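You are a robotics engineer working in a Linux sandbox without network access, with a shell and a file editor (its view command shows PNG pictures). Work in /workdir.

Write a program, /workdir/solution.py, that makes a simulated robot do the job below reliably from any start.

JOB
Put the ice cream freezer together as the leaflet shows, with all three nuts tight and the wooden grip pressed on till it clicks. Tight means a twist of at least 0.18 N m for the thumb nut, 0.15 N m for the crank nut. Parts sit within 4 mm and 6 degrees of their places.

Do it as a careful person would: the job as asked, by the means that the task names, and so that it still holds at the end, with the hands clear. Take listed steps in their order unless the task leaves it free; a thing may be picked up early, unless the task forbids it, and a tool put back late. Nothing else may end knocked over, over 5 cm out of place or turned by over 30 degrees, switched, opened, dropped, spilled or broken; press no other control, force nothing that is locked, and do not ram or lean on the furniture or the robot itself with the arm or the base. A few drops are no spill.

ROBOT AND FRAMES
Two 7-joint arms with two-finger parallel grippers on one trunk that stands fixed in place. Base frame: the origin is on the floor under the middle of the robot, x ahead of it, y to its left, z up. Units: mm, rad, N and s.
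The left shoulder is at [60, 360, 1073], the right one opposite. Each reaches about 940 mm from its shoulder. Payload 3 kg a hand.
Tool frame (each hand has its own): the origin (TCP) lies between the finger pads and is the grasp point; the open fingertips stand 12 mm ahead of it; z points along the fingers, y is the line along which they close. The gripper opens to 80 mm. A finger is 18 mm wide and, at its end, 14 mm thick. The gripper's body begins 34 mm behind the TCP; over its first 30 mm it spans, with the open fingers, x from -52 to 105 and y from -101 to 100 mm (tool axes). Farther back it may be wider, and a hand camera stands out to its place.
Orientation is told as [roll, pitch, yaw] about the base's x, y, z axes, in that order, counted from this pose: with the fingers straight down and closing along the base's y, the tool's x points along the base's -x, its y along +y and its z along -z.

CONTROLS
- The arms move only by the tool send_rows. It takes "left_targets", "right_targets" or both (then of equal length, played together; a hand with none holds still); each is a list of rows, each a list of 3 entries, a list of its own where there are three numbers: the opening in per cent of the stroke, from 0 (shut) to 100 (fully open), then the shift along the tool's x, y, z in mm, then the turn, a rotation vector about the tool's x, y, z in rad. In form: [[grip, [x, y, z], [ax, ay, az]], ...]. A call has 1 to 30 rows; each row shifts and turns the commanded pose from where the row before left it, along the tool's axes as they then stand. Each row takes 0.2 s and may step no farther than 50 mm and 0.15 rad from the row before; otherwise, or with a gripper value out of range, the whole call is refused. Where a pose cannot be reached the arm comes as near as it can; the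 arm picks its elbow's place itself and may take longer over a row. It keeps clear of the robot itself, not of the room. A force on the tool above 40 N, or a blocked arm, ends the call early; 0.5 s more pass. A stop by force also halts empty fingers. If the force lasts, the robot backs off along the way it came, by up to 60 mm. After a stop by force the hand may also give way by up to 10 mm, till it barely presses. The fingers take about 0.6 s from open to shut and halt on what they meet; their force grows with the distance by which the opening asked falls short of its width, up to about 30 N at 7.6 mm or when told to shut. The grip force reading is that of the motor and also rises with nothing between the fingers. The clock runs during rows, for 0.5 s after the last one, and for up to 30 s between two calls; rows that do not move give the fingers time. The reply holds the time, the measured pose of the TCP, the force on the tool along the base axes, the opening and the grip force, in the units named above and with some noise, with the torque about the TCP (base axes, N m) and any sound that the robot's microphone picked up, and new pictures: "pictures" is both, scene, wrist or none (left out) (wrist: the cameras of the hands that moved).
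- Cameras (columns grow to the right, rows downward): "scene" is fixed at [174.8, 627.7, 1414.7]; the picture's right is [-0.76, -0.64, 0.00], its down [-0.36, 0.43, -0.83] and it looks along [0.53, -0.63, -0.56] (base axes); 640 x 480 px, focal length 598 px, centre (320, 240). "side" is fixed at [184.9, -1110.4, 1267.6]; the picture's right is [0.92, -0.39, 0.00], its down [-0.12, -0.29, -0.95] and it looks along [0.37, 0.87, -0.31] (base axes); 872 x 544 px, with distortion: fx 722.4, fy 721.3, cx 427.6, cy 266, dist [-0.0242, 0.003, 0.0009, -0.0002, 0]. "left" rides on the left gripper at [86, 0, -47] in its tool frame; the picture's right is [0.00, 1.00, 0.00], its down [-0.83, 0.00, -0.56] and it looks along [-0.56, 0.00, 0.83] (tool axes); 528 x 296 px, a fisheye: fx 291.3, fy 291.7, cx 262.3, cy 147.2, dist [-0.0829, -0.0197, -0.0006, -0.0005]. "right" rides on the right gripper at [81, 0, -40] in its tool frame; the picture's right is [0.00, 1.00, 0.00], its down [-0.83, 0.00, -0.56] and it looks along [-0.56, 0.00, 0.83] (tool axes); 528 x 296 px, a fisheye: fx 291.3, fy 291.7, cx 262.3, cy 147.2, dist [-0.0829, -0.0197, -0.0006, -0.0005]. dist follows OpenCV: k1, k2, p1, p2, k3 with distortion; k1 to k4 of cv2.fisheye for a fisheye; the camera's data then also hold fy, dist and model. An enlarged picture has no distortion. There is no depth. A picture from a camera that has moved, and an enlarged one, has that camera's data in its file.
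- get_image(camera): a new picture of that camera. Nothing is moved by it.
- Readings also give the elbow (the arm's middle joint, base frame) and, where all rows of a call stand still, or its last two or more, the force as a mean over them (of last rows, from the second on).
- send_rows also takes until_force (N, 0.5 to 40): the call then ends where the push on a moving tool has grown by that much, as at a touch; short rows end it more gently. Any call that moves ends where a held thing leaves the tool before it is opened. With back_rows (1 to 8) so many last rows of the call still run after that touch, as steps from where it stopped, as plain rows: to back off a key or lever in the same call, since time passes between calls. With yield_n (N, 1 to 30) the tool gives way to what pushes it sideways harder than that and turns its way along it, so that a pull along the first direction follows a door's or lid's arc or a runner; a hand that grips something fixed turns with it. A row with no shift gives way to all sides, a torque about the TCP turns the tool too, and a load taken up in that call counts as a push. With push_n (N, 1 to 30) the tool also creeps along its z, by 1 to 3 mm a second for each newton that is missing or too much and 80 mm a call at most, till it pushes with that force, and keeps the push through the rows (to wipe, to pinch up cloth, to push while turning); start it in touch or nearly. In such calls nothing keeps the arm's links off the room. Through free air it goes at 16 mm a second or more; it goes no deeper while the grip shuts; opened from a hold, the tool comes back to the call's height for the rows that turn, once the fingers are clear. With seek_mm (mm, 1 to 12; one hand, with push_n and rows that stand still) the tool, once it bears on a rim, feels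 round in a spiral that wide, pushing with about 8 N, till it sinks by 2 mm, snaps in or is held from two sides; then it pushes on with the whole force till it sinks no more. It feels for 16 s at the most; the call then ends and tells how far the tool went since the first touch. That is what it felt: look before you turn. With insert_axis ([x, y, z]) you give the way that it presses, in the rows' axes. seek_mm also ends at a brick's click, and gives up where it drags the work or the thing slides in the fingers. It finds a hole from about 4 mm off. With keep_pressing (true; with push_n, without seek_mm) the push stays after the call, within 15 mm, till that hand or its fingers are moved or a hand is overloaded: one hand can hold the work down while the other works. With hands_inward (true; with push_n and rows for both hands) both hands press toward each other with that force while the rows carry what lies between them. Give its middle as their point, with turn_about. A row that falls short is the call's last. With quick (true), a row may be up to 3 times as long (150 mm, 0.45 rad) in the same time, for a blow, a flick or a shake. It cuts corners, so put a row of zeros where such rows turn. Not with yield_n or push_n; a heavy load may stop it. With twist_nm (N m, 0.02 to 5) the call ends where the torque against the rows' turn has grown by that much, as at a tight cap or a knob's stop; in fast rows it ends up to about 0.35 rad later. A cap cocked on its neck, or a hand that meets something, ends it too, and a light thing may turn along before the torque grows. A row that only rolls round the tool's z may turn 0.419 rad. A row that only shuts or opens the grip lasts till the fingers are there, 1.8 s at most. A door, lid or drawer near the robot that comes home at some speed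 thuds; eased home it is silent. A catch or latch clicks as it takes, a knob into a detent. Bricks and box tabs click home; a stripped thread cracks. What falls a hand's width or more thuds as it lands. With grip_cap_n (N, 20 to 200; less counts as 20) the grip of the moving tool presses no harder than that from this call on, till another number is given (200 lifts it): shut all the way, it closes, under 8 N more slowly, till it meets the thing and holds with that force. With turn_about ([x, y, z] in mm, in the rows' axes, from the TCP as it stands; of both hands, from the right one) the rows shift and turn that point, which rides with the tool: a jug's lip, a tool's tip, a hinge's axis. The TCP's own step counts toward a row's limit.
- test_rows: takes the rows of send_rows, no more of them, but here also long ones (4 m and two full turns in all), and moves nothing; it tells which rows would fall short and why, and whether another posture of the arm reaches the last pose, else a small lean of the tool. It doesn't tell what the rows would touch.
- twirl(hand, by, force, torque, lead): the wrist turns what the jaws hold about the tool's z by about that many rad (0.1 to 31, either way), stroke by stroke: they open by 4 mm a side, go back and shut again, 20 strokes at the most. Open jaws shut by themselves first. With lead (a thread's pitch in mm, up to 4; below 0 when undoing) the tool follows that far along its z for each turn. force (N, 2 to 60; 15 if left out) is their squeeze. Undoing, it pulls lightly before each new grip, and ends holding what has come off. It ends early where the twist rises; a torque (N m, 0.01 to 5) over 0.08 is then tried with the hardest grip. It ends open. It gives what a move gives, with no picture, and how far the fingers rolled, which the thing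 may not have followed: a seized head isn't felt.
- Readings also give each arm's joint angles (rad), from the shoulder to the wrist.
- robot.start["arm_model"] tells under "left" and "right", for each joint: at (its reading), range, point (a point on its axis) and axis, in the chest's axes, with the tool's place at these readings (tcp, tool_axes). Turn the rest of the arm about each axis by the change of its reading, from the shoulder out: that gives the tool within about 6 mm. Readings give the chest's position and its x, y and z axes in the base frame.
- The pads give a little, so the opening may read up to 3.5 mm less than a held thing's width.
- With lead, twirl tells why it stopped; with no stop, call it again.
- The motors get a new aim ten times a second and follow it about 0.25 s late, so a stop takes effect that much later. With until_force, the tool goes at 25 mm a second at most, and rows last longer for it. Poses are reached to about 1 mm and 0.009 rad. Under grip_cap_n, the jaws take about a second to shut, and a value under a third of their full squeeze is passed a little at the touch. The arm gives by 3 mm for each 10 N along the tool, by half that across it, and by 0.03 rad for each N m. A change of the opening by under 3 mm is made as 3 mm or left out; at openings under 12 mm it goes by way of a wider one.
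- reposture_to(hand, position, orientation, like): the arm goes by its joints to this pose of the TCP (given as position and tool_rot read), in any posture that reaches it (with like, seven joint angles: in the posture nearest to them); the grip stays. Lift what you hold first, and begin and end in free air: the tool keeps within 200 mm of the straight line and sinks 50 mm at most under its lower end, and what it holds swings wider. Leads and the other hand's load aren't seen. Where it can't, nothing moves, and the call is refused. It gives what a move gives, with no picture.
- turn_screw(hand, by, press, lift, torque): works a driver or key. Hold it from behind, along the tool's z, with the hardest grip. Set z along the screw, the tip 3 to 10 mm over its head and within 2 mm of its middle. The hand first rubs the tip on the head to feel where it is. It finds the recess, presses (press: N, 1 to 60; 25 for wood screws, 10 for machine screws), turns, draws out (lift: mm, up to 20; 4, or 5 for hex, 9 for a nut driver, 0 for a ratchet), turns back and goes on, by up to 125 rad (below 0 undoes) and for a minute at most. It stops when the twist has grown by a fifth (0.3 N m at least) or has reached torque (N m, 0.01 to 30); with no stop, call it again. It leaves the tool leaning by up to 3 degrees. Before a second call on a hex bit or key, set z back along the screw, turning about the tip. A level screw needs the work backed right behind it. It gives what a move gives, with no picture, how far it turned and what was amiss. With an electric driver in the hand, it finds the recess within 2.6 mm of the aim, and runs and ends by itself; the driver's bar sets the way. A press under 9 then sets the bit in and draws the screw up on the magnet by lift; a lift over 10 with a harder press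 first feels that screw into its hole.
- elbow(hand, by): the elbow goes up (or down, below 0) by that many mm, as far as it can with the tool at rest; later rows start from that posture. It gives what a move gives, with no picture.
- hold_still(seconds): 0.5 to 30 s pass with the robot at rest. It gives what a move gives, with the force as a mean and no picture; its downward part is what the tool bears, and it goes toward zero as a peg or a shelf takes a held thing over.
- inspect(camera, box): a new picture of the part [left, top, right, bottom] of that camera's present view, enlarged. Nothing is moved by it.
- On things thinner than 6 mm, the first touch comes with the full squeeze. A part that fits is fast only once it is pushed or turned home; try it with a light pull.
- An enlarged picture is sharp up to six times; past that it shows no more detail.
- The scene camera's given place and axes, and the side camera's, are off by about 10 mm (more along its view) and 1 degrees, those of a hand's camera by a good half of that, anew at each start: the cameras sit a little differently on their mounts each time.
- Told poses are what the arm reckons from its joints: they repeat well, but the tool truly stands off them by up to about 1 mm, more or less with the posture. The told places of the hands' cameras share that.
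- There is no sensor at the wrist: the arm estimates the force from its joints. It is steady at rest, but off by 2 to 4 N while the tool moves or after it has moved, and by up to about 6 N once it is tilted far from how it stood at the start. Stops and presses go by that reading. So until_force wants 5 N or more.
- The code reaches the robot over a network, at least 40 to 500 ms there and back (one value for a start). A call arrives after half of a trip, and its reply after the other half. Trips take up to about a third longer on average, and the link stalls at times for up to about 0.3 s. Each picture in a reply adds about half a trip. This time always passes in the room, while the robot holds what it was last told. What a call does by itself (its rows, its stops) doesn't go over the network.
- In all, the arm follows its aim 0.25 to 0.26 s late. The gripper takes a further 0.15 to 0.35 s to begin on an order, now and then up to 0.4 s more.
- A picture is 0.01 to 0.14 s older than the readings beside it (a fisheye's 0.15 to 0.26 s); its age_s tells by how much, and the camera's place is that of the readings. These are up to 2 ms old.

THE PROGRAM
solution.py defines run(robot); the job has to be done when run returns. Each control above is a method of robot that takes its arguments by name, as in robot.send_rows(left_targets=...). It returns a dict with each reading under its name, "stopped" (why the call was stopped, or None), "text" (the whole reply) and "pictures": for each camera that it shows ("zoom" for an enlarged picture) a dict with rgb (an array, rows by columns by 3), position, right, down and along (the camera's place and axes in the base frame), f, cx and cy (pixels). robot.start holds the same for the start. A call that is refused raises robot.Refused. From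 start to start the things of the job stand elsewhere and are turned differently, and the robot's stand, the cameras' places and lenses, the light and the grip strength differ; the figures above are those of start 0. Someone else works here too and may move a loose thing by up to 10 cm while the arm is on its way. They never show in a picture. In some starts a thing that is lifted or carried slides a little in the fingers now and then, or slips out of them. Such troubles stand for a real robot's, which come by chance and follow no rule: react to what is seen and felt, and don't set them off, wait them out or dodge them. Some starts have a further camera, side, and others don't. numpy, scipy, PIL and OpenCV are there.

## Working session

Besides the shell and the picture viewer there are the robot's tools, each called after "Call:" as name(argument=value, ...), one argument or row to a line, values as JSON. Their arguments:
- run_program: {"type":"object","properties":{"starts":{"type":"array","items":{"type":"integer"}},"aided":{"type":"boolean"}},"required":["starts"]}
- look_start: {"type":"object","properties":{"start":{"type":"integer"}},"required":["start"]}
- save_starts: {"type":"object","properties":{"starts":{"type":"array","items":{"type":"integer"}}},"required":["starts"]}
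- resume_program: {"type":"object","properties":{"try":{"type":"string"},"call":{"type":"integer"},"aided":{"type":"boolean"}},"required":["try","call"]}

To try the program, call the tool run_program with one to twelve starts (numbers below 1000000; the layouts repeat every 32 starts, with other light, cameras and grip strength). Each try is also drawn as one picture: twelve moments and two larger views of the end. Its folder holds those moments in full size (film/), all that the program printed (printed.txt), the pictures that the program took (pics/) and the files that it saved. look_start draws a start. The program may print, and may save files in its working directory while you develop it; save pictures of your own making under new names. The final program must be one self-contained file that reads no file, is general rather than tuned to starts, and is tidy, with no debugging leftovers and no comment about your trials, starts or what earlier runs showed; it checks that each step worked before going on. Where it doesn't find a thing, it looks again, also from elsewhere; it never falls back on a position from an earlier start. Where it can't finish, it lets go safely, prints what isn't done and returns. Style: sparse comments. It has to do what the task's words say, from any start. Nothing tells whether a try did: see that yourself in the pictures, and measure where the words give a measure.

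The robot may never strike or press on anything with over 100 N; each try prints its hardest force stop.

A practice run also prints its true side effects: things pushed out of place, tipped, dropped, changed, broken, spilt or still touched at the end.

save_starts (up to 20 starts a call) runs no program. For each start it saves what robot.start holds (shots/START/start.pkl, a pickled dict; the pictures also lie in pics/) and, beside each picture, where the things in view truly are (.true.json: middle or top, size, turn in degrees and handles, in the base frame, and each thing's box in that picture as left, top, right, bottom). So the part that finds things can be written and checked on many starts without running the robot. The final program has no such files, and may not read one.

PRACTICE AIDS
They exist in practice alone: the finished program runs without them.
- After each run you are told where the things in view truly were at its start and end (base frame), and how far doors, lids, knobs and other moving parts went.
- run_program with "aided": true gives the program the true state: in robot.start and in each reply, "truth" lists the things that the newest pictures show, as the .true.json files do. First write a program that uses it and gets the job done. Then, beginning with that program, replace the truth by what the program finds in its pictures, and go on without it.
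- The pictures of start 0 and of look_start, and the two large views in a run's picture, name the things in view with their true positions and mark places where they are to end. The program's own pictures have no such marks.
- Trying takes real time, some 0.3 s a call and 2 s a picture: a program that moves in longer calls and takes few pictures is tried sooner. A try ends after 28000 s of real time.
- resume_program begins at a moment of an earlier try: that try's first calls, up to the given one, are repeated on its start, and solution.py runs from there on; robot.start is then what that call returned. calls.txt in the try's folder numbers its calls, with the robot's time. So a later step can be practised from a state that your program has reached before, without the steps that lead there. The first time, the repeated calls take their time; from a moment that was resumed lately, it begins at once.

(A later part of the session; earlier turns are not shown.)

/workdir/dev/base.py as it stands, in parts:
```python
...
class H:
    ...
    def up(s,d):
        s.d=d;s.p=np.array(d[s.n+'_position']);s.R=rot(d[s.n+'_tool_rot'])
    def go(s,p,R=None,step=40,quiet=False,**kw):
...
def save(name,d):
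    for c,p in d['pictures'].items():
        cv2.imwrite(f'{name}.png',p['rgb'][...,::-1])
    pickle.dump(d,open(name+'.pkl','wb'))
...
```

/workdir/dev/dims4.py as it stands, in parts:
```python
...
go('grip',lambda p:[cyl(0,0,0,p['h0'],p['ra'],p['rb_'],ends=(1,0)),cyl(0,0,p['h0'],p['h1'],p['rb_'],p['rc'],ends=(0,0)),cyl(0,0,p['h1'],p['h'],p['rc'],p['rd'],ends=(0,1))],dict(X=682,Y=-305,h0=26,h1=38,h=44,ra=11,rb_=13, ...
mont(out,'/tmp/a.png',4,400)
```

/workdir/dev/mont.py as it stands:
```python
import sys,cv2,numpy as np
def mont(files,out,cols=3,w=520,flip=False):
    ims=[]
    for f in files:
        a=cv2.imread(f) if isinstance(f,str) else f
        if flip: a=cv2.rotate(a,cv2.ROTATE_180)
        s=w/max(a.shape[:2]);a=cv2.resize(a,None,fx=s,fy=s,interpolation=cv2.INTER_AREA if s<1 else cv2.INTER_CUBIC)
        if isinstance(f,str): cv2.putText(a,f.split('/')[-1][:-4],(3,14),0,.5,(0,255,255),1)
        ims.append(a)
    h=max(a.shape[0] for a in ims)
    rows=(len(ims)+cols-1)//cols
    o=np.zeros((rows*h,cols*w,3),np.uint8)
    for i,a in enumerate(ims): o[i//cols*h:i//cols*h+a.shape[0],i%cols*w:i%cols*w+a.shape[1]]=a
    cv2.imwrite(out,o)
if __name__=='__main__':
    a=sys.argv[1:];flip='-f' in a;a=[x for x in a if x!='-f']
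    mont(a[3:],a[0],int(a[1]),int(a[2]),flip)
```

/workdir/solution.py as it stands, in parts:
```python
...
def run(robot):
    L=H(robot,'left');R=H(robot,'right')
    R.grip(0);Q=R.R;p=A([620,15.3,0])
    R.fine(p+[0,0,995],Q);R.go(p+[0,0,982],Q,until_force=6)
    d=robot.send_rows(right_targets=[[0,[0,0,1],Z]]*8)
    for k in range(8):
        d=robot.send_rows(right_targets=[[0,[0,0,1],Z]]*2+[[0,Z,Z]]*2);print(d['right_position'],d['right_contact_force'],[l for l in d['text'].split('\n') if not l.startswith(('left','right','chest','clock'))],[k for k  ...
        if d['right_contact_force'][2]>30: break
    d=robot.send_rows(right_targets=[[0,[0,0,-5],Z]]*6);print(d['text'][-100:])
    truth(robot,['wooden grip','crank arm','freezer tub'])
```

```bash
mkdir -p /workdir/src; cd /workdir; cat > src/a_geometry.py <<'EOF'
"""Assembles the ice cream freezer, guided by edge models fitted to the hand cameras' pictures."""
from functools import cached_property

import cv2
import numpy as np
from numpy import pi
from numpy.linalg import inv, norm
from scipy.spatial.transform import Rotation

TABLE = 740.0
UP = np.array([0.0, 0.0, 1.0])
DOWNWARD = np.diag([-1.0, 1.0, -1.0])


# ---------------------------------------------------------------- geometry

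def spin(v):
    return Rotation.from_rotvec(v).as_matrix()


def turn_of(R):
    return Rotation.from_matrix(R).as_rotvec()


def frame(R=np.eye(3), p=(0, 0, 0)):
    T = np.eye(4)
    T[:3, :3], T[:3, 3] = R, p
    return T


def upright(x=0.0, y=0.0, z=0.0, yaw=0.0):
    return frame(spin(UP * yaw), (x, y, z))


def shifted(T, v):
    return frame(T[:3, :3], T[:3, 3] + v)


def apply(T, P):
    return np.asarray(P, float) @ T[:3, :3].T + T[:3, 3]


def wrap(angle, period=2 * pi):
    return (angle + period / 2) % period - period / 2


def yaw_of(T):
    return np.arctan2(T[1, 0] - T[0, 1], T[0, 0] + T[1, 1])


def lean_of(T):
    return np.arccos(np.clip(T[2, 2], -1, 1))


def segments(ends, pitch):
    """Points along straight edges, each with its direction."""
    rows = [np.zeros((0, 6))]
    for a, b in np.array(ends, float):
        n = max(2, round(norm(b - a) / pitch))
        t = (np.arange(n)[:, None] + 0.5) / n
        rows.append(np.c_[a + t * (b - a), np.tile((b - a) / norm(b - a), (n, 1))])
    return np.vstack(rows)


def loop(corners, pitch):
    return segments(list(zip(corners, np.roll(corners, -1, 0))), pitch)


def ring(x, z, r, n):
    a = np.arange(n) * 2 * pi / n
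    return np.c_[x + r * np.cos(a), r * np.sin(a), np.full(n, z)]


def circle(x, z, r):
    P = ring(x, z, r, int(16 + 1.2 * r))
    return np.c_[P, np.cross(UP, P - [x, 0, z]) / r]


def cone_planes(x, z0, z1, r0, r1, n=20):
    a, c = (np.arange(n) + 0.5) * 2 * pi / n, np.cos(pi / n)
    k = c * (r1 - r0) / (z1 - z0)
    N = np.c_[np.cos(a), np.sin(a), np.full(n, -k)]
    sides = np.c_[N, N @ [x, 0, z0] + c * r0] / np.hypot(1, k)
    return np.vstack([sides, [[0, 0, 1, z1], [0, 0, -1, -z0]]])


def crossing(planes, P, eye, pad):
    """Where the rays from the points to the eye enter and leave a convex body."""
    rate = (eye - P) @ planes[:, :3].T
    t = (planes[:, 3] + pad - P @ planes[:, :3].T) / np.where(abs(rate) < 1e-9, 1e-9, rate)
    return np.where(rate <= -1e-9, t, 0).max(1).clip(0), np.where(rate > -1e-9, t, 1).min(1)


class Solid:
    """A convex piece, maybe hollow, with its sharp edges and points all over its skin."""

    def __init__(self, planes, edges, skin, hollow=None, barrel=None):
        self.planes, self.edges, self.skin = planes, edges, skin
        self.hollow, self.barrel = hollow, barrel

    def hides(self, P, eye):
        enter, leave = crossing(self.planes, P, eye, -0.15)
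        hidden = leave > enter
        if self.hollow is not None:
            a, b = crossing(self.hollow, P, eye, 0.4)
            hidden &= (a > enter) | (b < leave)
        return hidden

    def outline(self, eye):
        if self.barrel is None:
            return self.edges
        x, z0, z1, r0, r1 = self.barrel
        grazing = (r0 + (r1 - r0) / (z1 - z0) * (eye[2] - z0)) / (np.hypot(eye[0] - x, eye[1]) + 1e-6)
        if abs(grazing) > 0.95:
            return self.edges
        sides = np.arctan2(eye[1], eye[0] - x) + np.arccos(grazing) * np.array([-1, 1])
        ends = [[(x + r * np.cos(a), r * np.sin(a), z) for r, z in ((r0, z0), (r1, z1))] for a in sides]
        return np.vstack([self.edges, segments(ends, 1 + (z1 - z0) / 25)])


def cone_skin(x, z0, z1, r0, r1):
    t = np.linspace(0, 1, int(2 + (z1 - z0) / 8))
    return np.vstack([ring(x, z0 + k * (z1 - z0), r0 + k * (r1 - r0), int(6 + r1)) for k in t])


def cone(z0, z1, r0, r1=None, x=0.0, bore=0.0, rims='both'):
    r1 = r1 or r0
    edges = [np.zeros((0, 6))]
    edges += [circle(x, z0, r0)] if rims in ('both', 'foot') else []
    edges += [circle(x, z1, r1)] if rims in ('both', 'top') else []
    edges += [circle(x, z1, bore)] if bore and rims in ('both', 'top') else []
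    hollow = cone_planes(x, z0 - 1, z1 + 1, bore, bore) if bore else None
    return Solid(cone_planes(x, z0, z1, r0, r1), np.vstack(edges), cone_skin(x, z0, z1, r0, r1),
                 hollow, (x, z0, z1, r0, r1))


def block(xs, ys, zs, sharp='xyz', pitch=3.0):
    (x0, x1), (y0, y1), (z0, z1) = sorted(xs), sorted(ys), sorted(zs)
    ends = {'x': [((x0, y, z), (x1, y, z)) for y in ys for z in zs],
            'y': [((x, y0, z), (x, y1, z)) for x in xs for z in zs],
            'z': [((x, y, z0), (x, y, z1)) for x in xs for y in ys]}
    planes = np.c_[np.vstack([np.eye(3), -np.eye(3)]), [x1, y1, z1, -x0, -y0, -z0]]
    skin = segments(sum(ends.values(), []), 6)[:, :3]
    return Solid(planes, segments(sum((ends[k] for k in sharp), []), pitch), skin)


class Shape:
    def __init__(self, solids, marks=()):
        self.solids, self.marks = solids, list(marks)
        self.skin = np.vstack([s.skin for s in solids])

    def hides(self, P, eye):
        return np.any([s.hides(P, eye) for s in self.solids], axis=0)

    def outline(self, T, eye):
        """Edge points that are in sight from the eye, with their directions, in the shape's frame."""
        eye = apply(inv(T), eye)
        edges = np.vstack([s.outline(eye) for s in self.solids] + self.marks)
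        return edges[~self.hides(edges[:, :3], eye)]


class Placement:
    """A pose to be estimated: a first guess and how far it may be off, in mm and rad."""

    def __init__(self, T, slack):
        self.guess, self.slack = T.copy(), np.array(slack, float)
        self.offset = np.zeros(6)

    @property
    def T(self):
        return frame(spin(self.offset[3:]) @ self.guess[:3, :3], self.guess[:3, 3] + self.offset[:3])


EOF
cat > src/c_vision.py <<'EOF'
# ---------------------------------------------------------------- vision

class View:
    """An undistorted picture of a hand camera, whose true seat on the hand is `mount`."""

    def __init__(self, picture, mount, covers=()):
        self.rgb, self.mount, self.covers = picture['rgb'], mount, list(covers)
        self.f, self.centre = picture['f'], np.array([picture['cx'], picture['cy']])
        self.size = np.array(self.rgb.shape[1::-1])
        self.tool = camera_frame(picture) @ inv(mount.guess)
        self.soft = cv2.GaussianBlur(np.sqrt(self.rgb.astype(np.float32) + 8), (0, 0), 0.8)

    @property
    def camera(self):
        return self.tool @ self.mount.T

    def project(self, P):
        v = apply(inv(self.camera), P)
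        return v[..., :2] / np.maximum(v[..., 2:], 1) * self.f + self.centre

    def inside(self, u, margin=0):
        return np.all((u >= margin) & (u < self.size - 1 - margin), axis=-1)

    def covered(self, P, others=()):
        hidden = np.zeros(len(P), bool)
        for shape, T in [*self.covers, *others]:
            hidden |= shape.hides(apply(inv(T), P), apply(inv(T), self.camera[:3, 3]))
        return hidden

    def outline(self, shape, T):
        """Edge points of the shape in its own frame, and the edges' normals in the picture."""
        edges = shape.outline(T, self.camera[:3, 3])
        P = edges[:, :3]
        along = self.project(apply(T, P + 0.1 * edges[:, 3:])) - self.project(apply(T, P))
        length = norm(along, axis=1) + 1e-9
        keep = length > 0.25 * np.median(length)
        return P[keep], (along[:, ::-1] * [-1, 1] / length[:, None])[keep]

    def nearest_edges(self, u, normal, width):
        """Offset along each normal to the most likely edge in the picture, and its strength."""
        steps = np.arange(-width - 1, width + 1.01, 0.5)
        profile = 0
        for k in (-1.5, 0, 1.5):
            q = (u + k * normal[:, ::-1] * [-1, 1])[:, None] + steps[:, None] * normal[:, None]
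            profile = profile + cv2.remap(self.soft, q.astype(np.float32), None, cv2.INTER_LINEAR) / 3
        g, steps = norm(profile[:, 2:] - profile[:, :-2], axis=2), steps[1:-1]
        peak = (g[:, 1:-1] >= g[:, 2:]) & (g[:, 1:-1] > g[:, :-2])
        merit = peak * np.sqrt(g[:, 1:-1]) * np.exp(-(steps[1:-1] / width) ** 2)
        i, j = np.arange(len(u)), merit.argmax(1) + 1
        a, b, c = g[i, j - 1], g[i, j], g[i, j + 1]
        return steps[j] + 0.25 * ((a - c) / np.minimum(a - 2 * b + c, -1e-6)).clip(-2, 2), b * peak.any(1)

    @cached_property
    def gradients(self):
        return [cv2.Sobel(self.soft, cv2.CV_32F, dx, 1 - dx) / 8 for dx in (1, 0)]

    @cached_property
    def grain(self):
        return 0.04 + 2 * float(np.percentile(norm(self.gradients[0], axis=2), 40))

    def edge_maps(self, tolerance):
        """For eight directions, how much more an edge stands out near each pixel than round about."""
        gx, gy = self.gradients
        g = [norm(gx * np.cos(k * pi / 8) + gy * np.sin(k * pi / 8), axis=2) for k in range(8)]
        disc = cv2.getStructuringElement(cv2.MORPH_ELLIPSE, (2 * tolerance + 1,) * 2)
        maps = []
        for k in range(8):
            clear = np.maximum(g[k] - 1.5 * g[k - 4], 0) ** 2
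            near = cv2.dilate((clear / (clear + (1.5 * self.grain) ** 2)).astype(np.float32), disc)
            maps.append(near - 0.7 * cv2.blur(near, (12 * tolerance + 9,) * 2))
        return np.array(maps)


def camera_frame(picture):
    axes = np.array([picture['right'], picture['down'], picture['along']]).T
    return frame(Rotation.from_matrix(axes).as_matrix(), picture['position'])


class Sight:
    """A shape in a view; it is placed in the tool's frame if it rides on the hand."""

    def __init__(self, view, shape, placement, riding=False, behind=()):
        self.view, self.shape, self.placement, self.behind = view, shape, placement, behind
        self.parent = view.tool if riding else np.eye(4)
        self.count, self.agreement = 0, 0.0

    @property
    def T(self):
        return self.parent @ self.placement.T

    def associate(self, width):
        view, T = self.view, self.T
        P, normal = view.outline(self.shape, T)
        u = view.project(apply(T, P))
        keep = view.inside(u, 4) & ~view.covered(apply(T, P), self.behind)
        self.points, self.normal, self.count = P[keep], normal[keep], keep.sum()
        if self.count:
            offset, strength = view.nearest_edges(u[keep], self.normal, width)
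            self.found = u[keep] + offset[:, None] * self.normal
            self.weight = (strength > view.grain) * np.minimum(strength / (5 * view.grain), 1)

    def linearise(self):
        """Residuals in pixels, and their slopes by the shape's placement and by the camera's."""
        view, T, camera = self.view, self.T, self.view.camera
        X = apply(T, self.points)
        v = apply(inv(camera), X)
        residual = np.sum((view.project(X) - self.found) * self.normal, axis=1)
        a = np.c_[self.normal, -np.sum(self.normal * v[:, :2], axis=1) / v[:, 2]]
        a = a * view.f / v[:, 2:] @ camera[:3, :3].T
        slopes = [np.c_[a @ axes[:3, :3], np.cross(X - origin[:3, 3], a) @ axes[:3, :3]]
                  for axes, origin in ((self.parent, T), (view.tool, camera))]
        near = 1 + 0.25 * view.f / np.median(v[:, 2])
        self.agreement = np.mean((abs(residual) < near) & (self.weight > 0))
        return residual, slopes[0], -slopes[1]


def fit(sights, free, widths):
    """Moves the free placements till the shapes' edges lie on those of the pictures."""
    slack = np.concatenate([p.slack for p in free]) + 1e-6
    for width in widths:
        for sight in sights:
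            sight.associate(width)
        for _ in range(4):
            H = np.diag(slack ** -2)
            b = H @ np.concatenate([p.offset for p in free])
            for sight in sights:
                if not sight.count:
                    continue
                r, own, mount = sight.linearise()
                J = np.hstack([own * (p is sight.placement) + mount * (p is sight.view.mount) for p in free])
                w = 0.3 * sight.weight / (1 + (r / max(0.6, width / 4)) ** 2)
                H, b = H + J.T @ (w[:, None] * J), b + J.T @ (w * r)
            for p, step in zip(free, np.linalg.solve(H, b).reshape(-1, 6)):
                p.offset = p.offset - step


def match(view, maps, shape, T, shifts, others=()):
    """How well the shape's edges agree with the picture at each of the shifts from T."""
    P, normal = view.outline(shape, T)
    P = apply(T, P)
    keep = np.flatnonzero(~view.covered(P, others))
    keep = keep[::1 + len(keep) // 160]
    direction = np.round(np.arctan2(normal[keep, 1], normal[keep, 0]) * 8 / pi).astype(int) % 8
    u = view.project(P[keep] + shifts[:, None])
    inside = view.inside(u)
    u = np.round(u * inside[..., None]).astype(int)
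    share = len(keep) / max(1, len(P[::1 + len(P) // 160]))
    total = np.sum(maps[direction, u[..., 1], u[..., 0]] * inside, axis=1)
    return total / np.maximum(inside.sum(1), 0.6 * len(keep) / max(share, 0.01) + 1)


def grid(*ranges):
    return np.stack(np.meshgrid(*ranges, indexing='ij'), -1).reshape(-1, len(ranges))


EOF
cat > src/b_shapes.py <<'EOF'
# ---------------------------------------------------------------- shapes, in mm from the middle of the foot

def both_ends(make):
    return [piece for sign in (1, -1) for piece in make(sign)]


def tub_shape():
    rims = [loop(ring(0, z, r, 16), 7) for z, r in ((134.8, 83.8), (134.8, 74.1), (0, 73.7))]
    hoops = [loop(ring(0, z, 74.4 + z * 0.075, 16), 12) for z in (18, 29.4, 99.6, 111.8)]
    wall = Solid(cone_planes(0, 0, 134.8, 73.7, 83.8, 16), np.vstack(rims + hoops), cone_skin(0, 0, 135, 75, 85),
                 cone_planes(0, 19.5, 136, 65.4, 74.2, 16))
    ears = both_ends(lambda s: [block((83 * s, 116.8 * s), (-13.8, 13.8), (127.5, 134.6)),
                                cone(134.6, 160, 2.9, x=102 * s, rims='none')])
    return Shape([wall, cone(20, 30.8, 45.8, bore=42.4, rims='top')] + ears)


def fingers_shape(opening, p=None):
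    p = p or FP
    gap = opening / 2

    def pieces(s):
        return [block((-9, 9), (s * (gap + 2), s * (gap + 13.5)), (p['zb'] + .5, 11), ''),
                block((-8.5, 8.5), (s * (gap + 12), s * (gap + 24)), (-34, -10), '')]

    def marks(s):
        tip, base, seam, back = p['zt'], p['zb'], s * (gap + p['ys']), s * (gap + p['yo'])
        face = s * (gap + 2.5)
        x = p['xf']
        return [segments([((x, face, tip), (x, back - s, tip)), ((x, seam, tip - 1), (x, seam, base)),
                          ((x, seam, base), (p['xb'] + 4, seam, base)), ((p['xb'], face, base), (p['xb'], seam, base)),
                          ((p['xo'], back, tip - 2), (p['xo'], back, base + 2)), ((x, face, base), (x, seam, base))], 0.8)]
    return Shape(both_ends(pieces), both_ends(marks) + [segments([((p['xh'], -45, p['zh']), (p['xh'], 45, p['zh']))], 3)])


FP = dict(zt=11.5, zb=-7, ys=10, yo=14, xf=9, xb=-9, xo=9, xh=18, zh=-36)
EOF
cat > dev/lib.py <<'EOF'
import sys,pickle,glob,cv2,numpy as np,time
sys.path.insert(0,'/workdir/dev')
from mont import mont
for _f in sorted(glob.glob('/workdir/src/[a-y]_*.py')): exec(compile(open(_f).read(),_f,'exec'))
np.set_printoptions(precision=2,suppress=True,linewidth=180)
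def load(f): return pickle.load(open(f if f.endswith('.pkl') else f+'.pkl','rb'))
def rot(rpy): return Rotation.from_euler('xyz',rpy).as_matrix()@DOWNWARD
def mount_of(start,n):
    return Placement(inv(frame(rot(start[n+'_tool_rot']),start[n+'_position']))@camera_frame(start['pictures'][n]),[12,6,10,.015,.015,.015])
def draw(view,items,scale=1.5):
    im=cv2.resize(view.rgb[...,::-1].copy(),None,fx=scale,fy=scale,interpolation=cv2.INTER_CUBIC)
    for k,(sh,T) in enumerate(items):
        P,_=view.outline(sh,T);P=apply(T,P);P=P[~view.covered(P)]
        for q in view.project(P):
            if abs(q).max()<3000: cv2.circle(im,tuple(np.round(((q+.5)*scale-.5)*16).astype(int)),16,[(0,255,0),(255,255,0),(255,0,255)][k%3],-1,cv2.LINE_AA,4)
    return im
EOF
cat > dev/cal1.py <<'EOF'
from lib import *
TUB=tub_shape();out=[];res={}
for s in (1,4,8,11,14,20,23,28):
    d=f'/workdir/runs/014_start{s}/';st=load(d+'start');t=[t for t in st['truth'] if t['name']=='freezer tub'][0]
    for n in('left','right'):
        m=mount_of(st,n);F=fingers_shape(80.0);vf=[View(load(d+f'{n}_f{k}')['pictures']['zoom'],m) for k in(0,1)]
        t0=time.time()
        sh=grid(np.arange(-12,12.1,1),np.arange(-12,12.1,1),np.arange(-36,36.1,2))@m.guess[:3,:3].T
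        sc=sum(match(v,v.edge_maps(3),F,v.tool,-sh@v.tool[:3,:3].T) for v in vf)
        m.offset[:3]=sh[sc.argmax()];o0=m.offset.copy()
        vt=[View(load(d+f'{n}_t{k}')['pictures']['zoom'],m) for k in range(3)]
        for v in vt: v.covers=[(F,v.tool)]
        tub=Placement(upright(*t['centre'][:2],740,np.radians(t['yaw'])),[1,1,.1,.001,.001,.01])
        S=[Sight(v,TUB,tub) for v in vt]
        fit(S,[m,tub],[14,10,8,6,4,3,3])
        print(s,n,sc.max().round(2),o0[:3],m.offset*[1,1,1,100,100,100],tub.offset[[0,1,5]],np.array([x.agreement for x in S]),round(time.time()-t0,1),round(vf[0].grain,2))
        res[s,n]=m.offset
        if s in(1,4): out+=[draw(vf[1],[(F,vf[1].tool)],2)[200:700]]+[draw(v,[(TUB,tub.T)]) for v in vt[::2]]
pickle.dump(res,open('/workdir/dev/cal1.pkl','wb'))
mont(out,'/tmp/a.png',3,640)
EOF
cd dev; python3 cal1.py
```

```text
1 left 0.94 [ -1.52  -0.99 -15.55] [ -3.29  -0.05 -14.16  -0.13   0.44   0.8 ] [-0.17  0.69  0.  ] [0.87 0.87 0.84] 1.6 0.12
1 right 0.98 [-2.01 -0.    8.3 ] [-3.22  0.12 10.29 -0.21 -0.14 -0.14] [ 0.55  0.23 -0.  ] [0.86 0.89 0.84] 1.6 0.09
4 left 0.89 [19.24 -7.01 -8.64] [ 11.25  -2.71 -19.04   1.03   2.85   0.35] [-0.34 -1.39  0.01] [0.42 0.43 0.36] 1.3 0.1
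4 right 0.97 [-6.69  2.99  2.7 ] [-6.71  3.26  4.53  0.35 -0.1   0.16] [0.53 0.03 0.  ] [0.86 0.87 0.86] 1.5 0.11
8 left 0.91 [-1.95 -1.    1.09] [-2.99 -1.82  3.97 -0.03 -1.13 -0.83] [ 1.2  -0.17  0.01] [0.88 0.87 0.84] 1.5 0.1
8 right 0.92 [  3.53 -10.99   7.26] [  4.01 -13.04   7.1   -1.45  -1.34   0.37] [ 1.03  1.48 -0.01] [0.54 0.44 0.48] 1.3 0.1
11 left 0.92 [-3.9   3.    2.18] [-4.06  1.65  5.27  0.71 -0.37 -0.64] [-0.4   0.79  0.  ] [0.87 0.87 0.79] 1.4 0.11
11 right 0.9 [-1.66 -5.   -1.12] [-1.6  -5.12 -0.67  0.89  0.03 -0.75] [-0.74  0.35  0.  ] [0.87 0.85 0.87] 1.5 0.1
14 left 0.88 [ 4.51 -0.99 -6.61] [ 3.37 -2.86 -5.46 -0.26 -0.03 -0.7 ] [ 0.05 -0.    0.  ] [0.87 0.88 0.84] 1.2 0.12
14 right 0.89 [-5.03 -2.01  3.83] [-4.39 -0.84  5.93  0.56 -1.03  0.83] [0.52 0.11 0.  ] [0.87 0.88 0.87] 1.3 0.09
20 left 0.82 [ 4.43 -0.01  0.6 ] [ 3.27  0.12  2.8   0.31 -1.27  0.02] [ 1.44 -1.58  0.  ] [0.89 0.88 0.86] 1.4 0.12
20 right 0.9 [-3.68  5.    7.18] [-4.93  3.92  9.75 -0.51 -0.09  0.33] [ 0.52 -0.29 -0.01] [0.86 0.89 0.84] 1.5 0.1
23 left 0.96 [  4.26  -1.99 -11.61] [ 3.95 -2.26 -9.45  0.44 -0.67 -0.24] [-1.65 -0.79  0.  ] [0.86 0.88 0.86] 1.3 0.1
23 right 0.94 [10.58  1.99 -4.91] [ 6.91  3.47 -3.67  0.82  0.74  0.42] [0.77 0.46 0.  ] [0.89 0.87 0.88] 1.3 0.09
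28 left 0.99 [ 0.3   0.   -2.22] [-0.66 -0.46 -0.79 -0.49  0.68  0.72] [ 0.97  0.17 -0.  ] [0.87 0.86 0.86] 1.6 0.09
28 right 0.91 [-0.29 -4.    2.21] [-1.27 -3.6   3.65  0.1  -0.15  0.01] [-0.3   0.14 -0.  ] [0.88 0.88 0.85] 1.2 0.11
```

View /tmp/a.png

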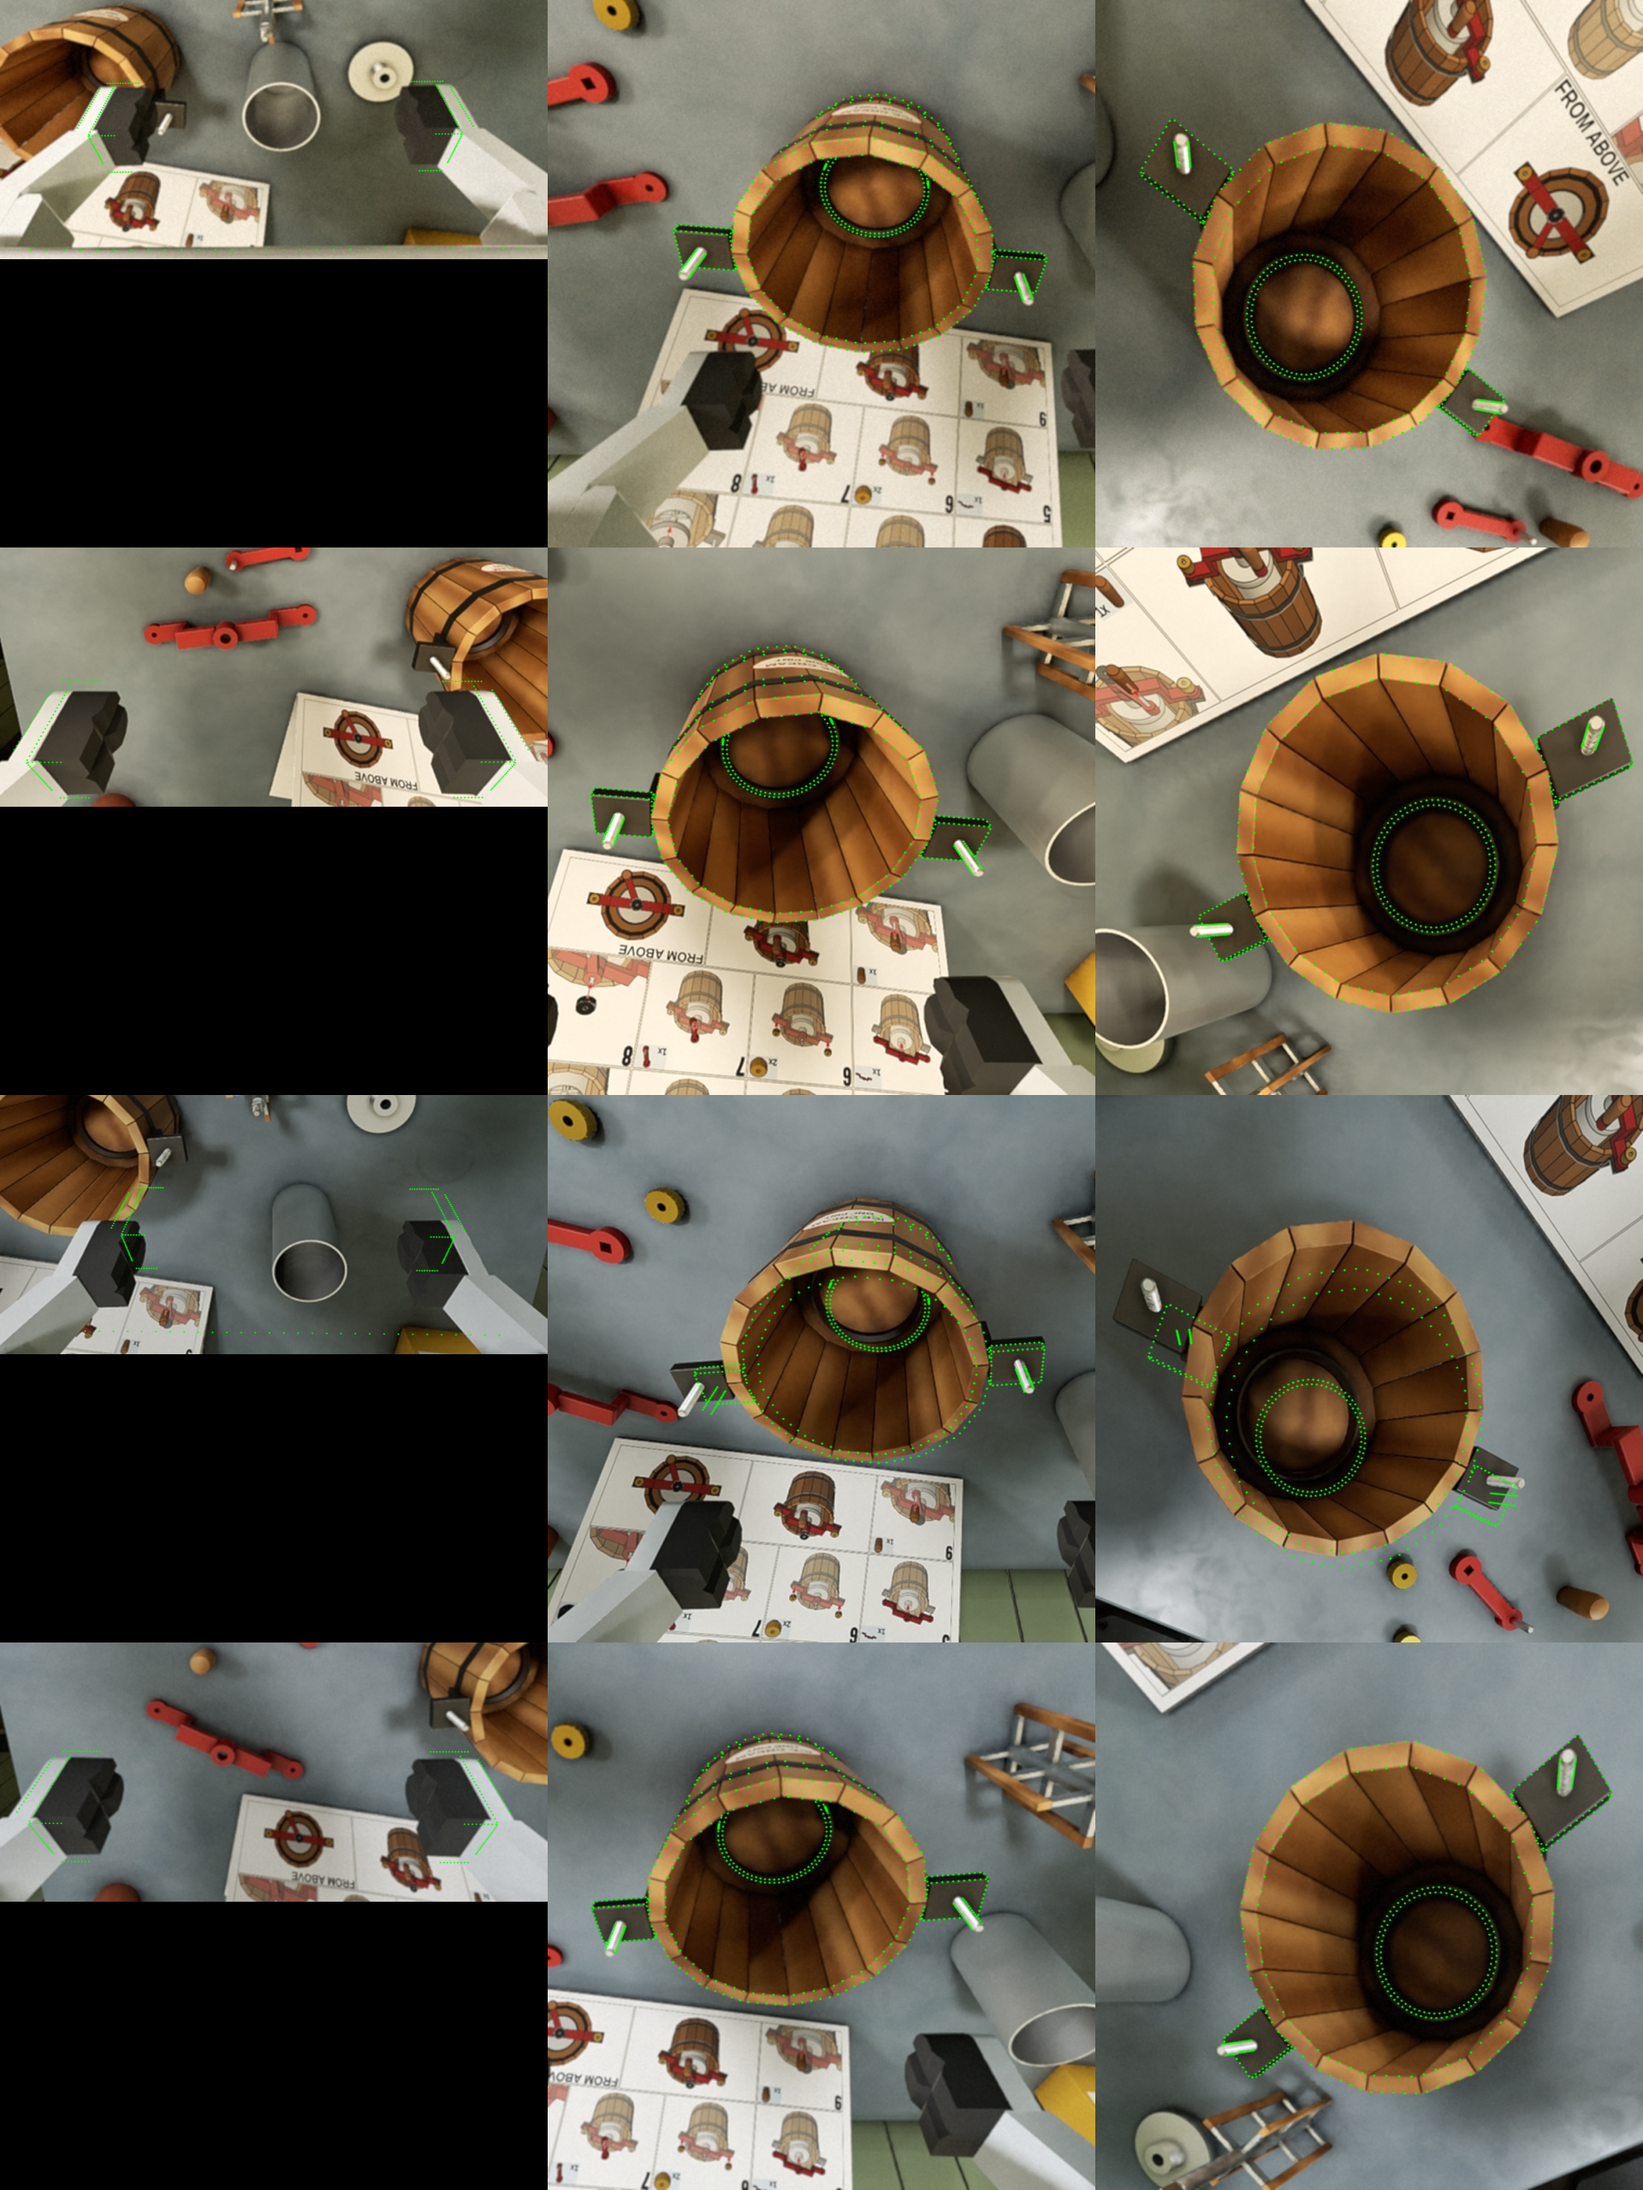

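```bash
cd /workdir/dev; cat > dimfit.py <<'EOF'
import lib
from lib import *
from scipy.optimize import least_squares
_seg=lib.segments;_circ=lib.circle;MEM=dict(mode=None,l=[],i=0)
def count(n):
    if MEM['mode']=='rec': MEM['l'].append(n)
    elif MEM['mode']=='play': n=MEM['l'][MEM['i']];MEM['i']+=1
    return n
def segs(ends,pitch):
    rows=[np.zeros((0,6))]
    for a,b in np.array(ends,float):
        n=count(max(2,round(norm(b-a)/pitch)));t=(np.arange(n)[:,None]+.5)/n
        rows.append(np.c_[a+t*(b-a),np.tile((b-a)/norm(b-a),(n,1))])
    return np.vstack(rows)
def circ(x,z,r):
    P=ring(x,z,r,count(int(16+1.2*r)));return np.c_[P,np.cross(UP,P-[x,0,z])/r]
lib.segments=segs;lib.circle=circ
def dimfit(items,par,free,ws,prior=.3):
    # items: (view, fn(par)->(shape,T), occluders)
    def alledges(v,fn,p):
        sh,T=fn(p);eye=apply(inv(T),v.camera[:3,3])
        return sh,T,eye,np.vstack([s.outline(eye) for s in sh.solids]+sh.marks)
    for w in ws:
        M=[]
        for v,fn,occ in items:
            MEM.update(mode='rec',l=[]);sh,T,eye,E=alledges(v,fn,par);rec=MEM['l'];MEM['mode']=None
            X=apply(T,E[:,:3]);u=v.project(X);t=v.project(apply(T,E[:,:3]+.1*E[:,3:]))-u;L=norm(t,axis=1)+1e-9;n=t[:,::-1]*[-1,1]/L[:,None]
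            idx=np.flatnonzero(~sh.hides(E[:,:3],eye)&v.inside(u,w+3)&(L>.25*np.median(L))&~v.covered(X,occ))
            o,g=v.nearest_edges(u[idx],n[idx],w)
            M.append((rec,idx,u[idx]+o[:,None]*n[idx],n[idx],np.sqrt((g>v.grain)*np.minimum(g/5/v.grain,1))))
        x0=np.array([par[k] for k in free],float)
        def res(x):
            p=dict(par);p.update(zip(free,x));r=[(x-x0)*prior]
            for (v,fn,occ),(rec,idx,q,n,wt) in zip(items,M):
                MEM.update(mode='play',l=rec,i=0);sh,T,eye,E=alledges(v,fn,p);MEM['mode']=None
                r.append(((v.project(apply(T,E[idx,:3]))-q)*n).sum(1)*wt)
            return np.concatenate(r)
        o=least_squares(res,x0,loss='cauchy',f_scale=max(.5,w/5),max_nfev=5,x_scale='jac');par=dict(par);par.update(zip(free,o.x))
        print(w,len(o.fun),np.median(abs(o.fun)).round(2),end=' | ')
    print('\n',{k:round(float(par[k]),2) for k in free})
    return par
EOF
cat > cal2.py <<'EOF'
from dimfit import *
res=pickle.load(open('cal1.pkl','rb'));items=[]
for (s,n),o in res.items():
    if (s,n) in((4,'left'),(8,'right')): continue
    d=f'/workdir/runs/014_start{s}/';m=mount_of(load(d+'start'),n);m.offset=o
    v=View(load(d+f'{n}_f1')['pictures']['zoom'],m)
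    items.append((v,(lambda p,v=v:(fingers_shape(80,p),v.tool)),[]))
p=dict(FP,zt=9.5,ys=9,yo=12.5,zb=-7,xb=-8)
p=dimfit(items,p,['zt','zb','ys','yo','xb','zh'],[8,6,4,3])
out=[]
for v,fn,_ in items[:8]:
    im=draw(v,[fn(p)],4);c=v.project(apply(v.tool,[0,-45,0]))*4;x,y=int(c[0]),int(c[1]);out.append(im[y-220:y+280,max(0,x-250):x+250])
mont(out,'/tmp/a.png',4,480)
EOF
python3 cal2.py
```

```text
8 2495 1.22 | 6 2497 1.21 | 4 2525 0.99 | 3 2527 0.83 | 
 {'zt': 9.41, 'zb': -5.75, 'ys': 8.96, 'yo': 14.45, 'xb': -8.65, 'zh': -35.77}
```

View /tmp/a.png

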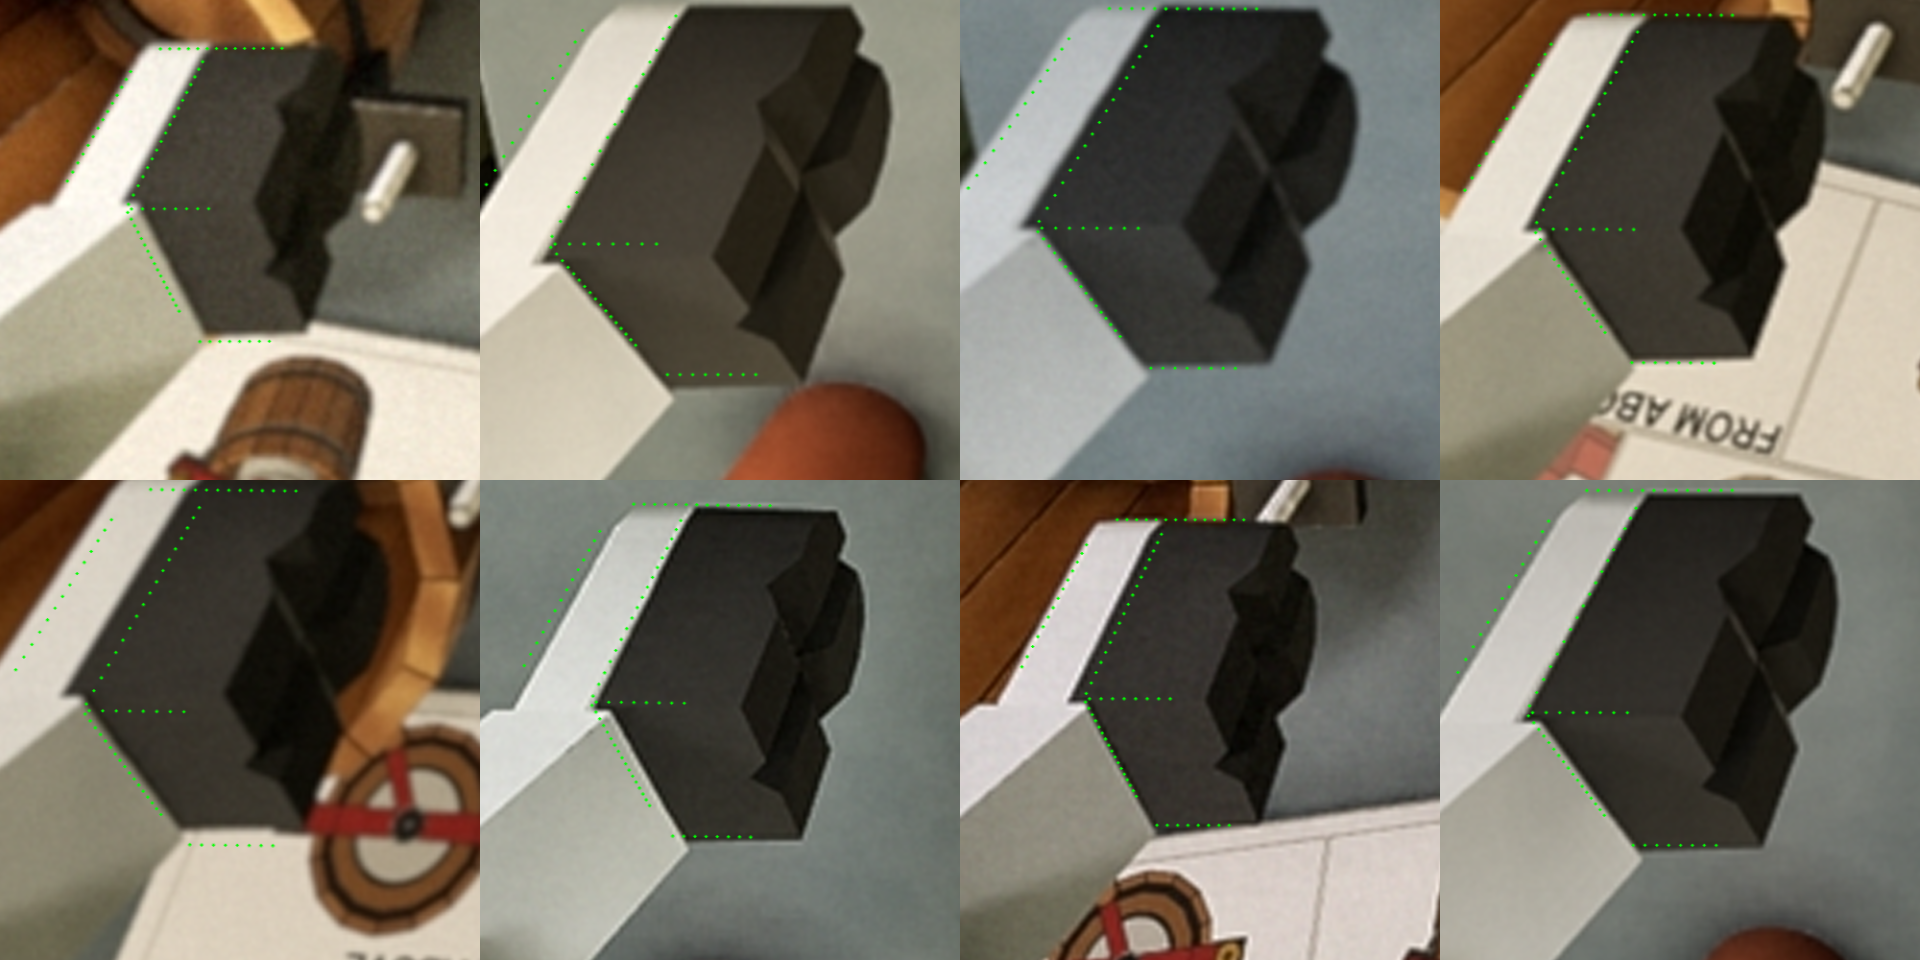

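```bash
cd /workdir; python3 - <<'EOF'
s=open('src/b_shapes.py').read()
i=s.index('    def marks(s):')
s=s[:i]+'''    def marks(s):
        return [segments([[(x, s * (gap + y), z) for x, y, z in ends] for ends in (
            ((9, 1.5, p['zt']), (9, 12, p['zt'])), ((9, p['s0'], 8), (9, p['s1'], -5)),
            ((9, p['o0'], 7), (9, p['o1'], -5)), ((7, p['b0'], p['zb']), (-7, p['b1'], p['zb'])),
            ((p['xb'], 1, p['zb']), (p['xb'], 8, p['zb'])), ((9, 1, p['zb']), (9, 8, p['zb'])),
            ((9, p['a0'], -8), (9, p['a1'], -19)))], 0.8)]
    return Shape(both_ends(pieces), both_ends(marks) + [segments([((p['xh'], -30, p['zh']), (p['xh'], 30, p['zh']))], 2)])


FP = dict(zt=9.5, zb=-5.9, s0=9, s1=9.3, o0=14, o1=14.2, b0=8.7, b1=8.7, xb=-8.7, xh=18, zh=-35.8, a0=17, a1=25)
'''
s=s.replace("block((-9, 9), (s * (gap + 2), s * (gap + 13.5)), (p['zb'] + .5, 11), '')","block((-8.5, 8.5), (s * (gap + 0.5), s * (gap + 13.5)), (-5.3, 9), '')").replace("block((-8.5, 8.5), (s * (gap + 12), s * (gap + 24)), (-34, -10), '')","block((-8.5, 8.5), (s * (gap + 13), s * (gap + 24)), (-34, -10), '')")
open('src/b_shapes.py','w').write(s)
s=open('src/c_vision.py').read()
s=s.replace("riding=False, behind=()):","riding=False, behind=(), trust=0.3):").replace("self.count, self.agreement = 0, 0.0","self.trust, self.count, self.agreement = trust, 0, 0.0").replace("w = 0.3 * sight.weight","w = sight.trust * sight.weight")
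open('src/c_vision.py','w').write(s)
EOF
cd dev; cat > cal3.py <<'EOF'
from dimfit import *
import lib
TUB=tub_shape();res=pickle.load(open('cal1.pkl','rb'));p=dict(FP);C={}
for (s,n),o in res.items():
    d=f'/workdir/runs/014_start{s}/';st=load(d+'start');m=mount_of(st,n);m.offset=o.copy()
    if (s,n) in((4,'left'),(8,'right')): continue
    t=[t for t in st['truth'] if t['name']=='freezer tub'][0]
    C[s,n]=(m,[View(load(d+f'{n}_f{k}')['pictures']['zoom'],m) for k in(0,1)],[View(load(d+f'{n}_t{k}')['pictures']['zoom'],m) for k in range(3)],Placement(upright(*t['centre'][:2],740,np.radians(t['yaw'])),[2,2,.3,.001,.001,.02]))
for it in range(4):
    items=[(c[1][1],(lambda p,v=c[1][1]:(fingers_shape(80,p),v.tool)),[]) for c in C.values()]
    p=dimfit(items,p,[k for k in p if k!='xh'],[8,5,3] if it==0 else [3,2.5])
    F=fingers_shape(80,p)
    for m,vf,vt,tub in C.values():
        for v in vt: v.covers=[(F,v.tool)]
        S=[Sight(v,TUB,tub,trust=.03) for v in vt]+[Sight(v,F,Placement(np.eye(4),np.zeros(6)),True) for v in vf]
        fit(S,[m,tub],[4,3,3])
pickle.dump({k:c[0].offset for k,c in C.items()},open('cal3.pkl','wb'))
out=[]
for v,fn,_ in items[:8]:
    im=draw(v,[fn(p)],4);c=v.project(apply(v.tool,[0,-45,0]))*4;x,y=int(c[0]),int(c[1]);out.append(im[max(0,y-250):y+330,max(0,x-400):x+200])
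mont(out,'/tmp/a.png',4,480)
EOF
python3 cal3.py
```

```text
8 2741 1.26 | 5 2750 1.07 | 3 2763 0.74 | 
 {'zt': 9.42, 'zb': -5.84, 's0': 9.34, 's1': 9.38, 'o0': 14.47, 'o1': 14.45, 'b0': 8.75, 'b1': 8.8, 'xb': -8.4, 'zh': -35.57, 'a0': 16.92, 'a1': 25.27}
3 2773 0.25 | 2.5 2777 0.25 | 
 {'zt': 9.42, 'zb': -5.86, 's0': 9.4, 's1': 9.47, 'o0': 14.43, 'o1': 14.52, 'b0': 8.62, 'b1': 8.64, 'xb': -8.61, 'zh': -35.59, 'a0': 17.14, 'a1': 24.69}
3 2776 0.22 | 2.5 2777 0.21 | 
 {'zt': 9.41, 'zb': -5.86, 's0': 9.41, 's1': 9.48, 'o0': 14.44, 'o1': 14.54, 'b0': 8.62, 'b1': 8.65, 'xb': -8.63, 'zh': -35.58, 'a0': 17.17, 'a1': 24.65}
3 2777 0.22 | 2.5 2777 0.21 | 
 {'zt': 9.39, 'zb': -5.85, 's0': 9.43, 's1': 9.49, 'o0': 14.45, 'o1': 14.55, 'b0': 8.64, 'b1': 8.68, 'xb': -8.68, 'zh': -35.53, 'a0': 17.17, 'a1': 24.66}
```

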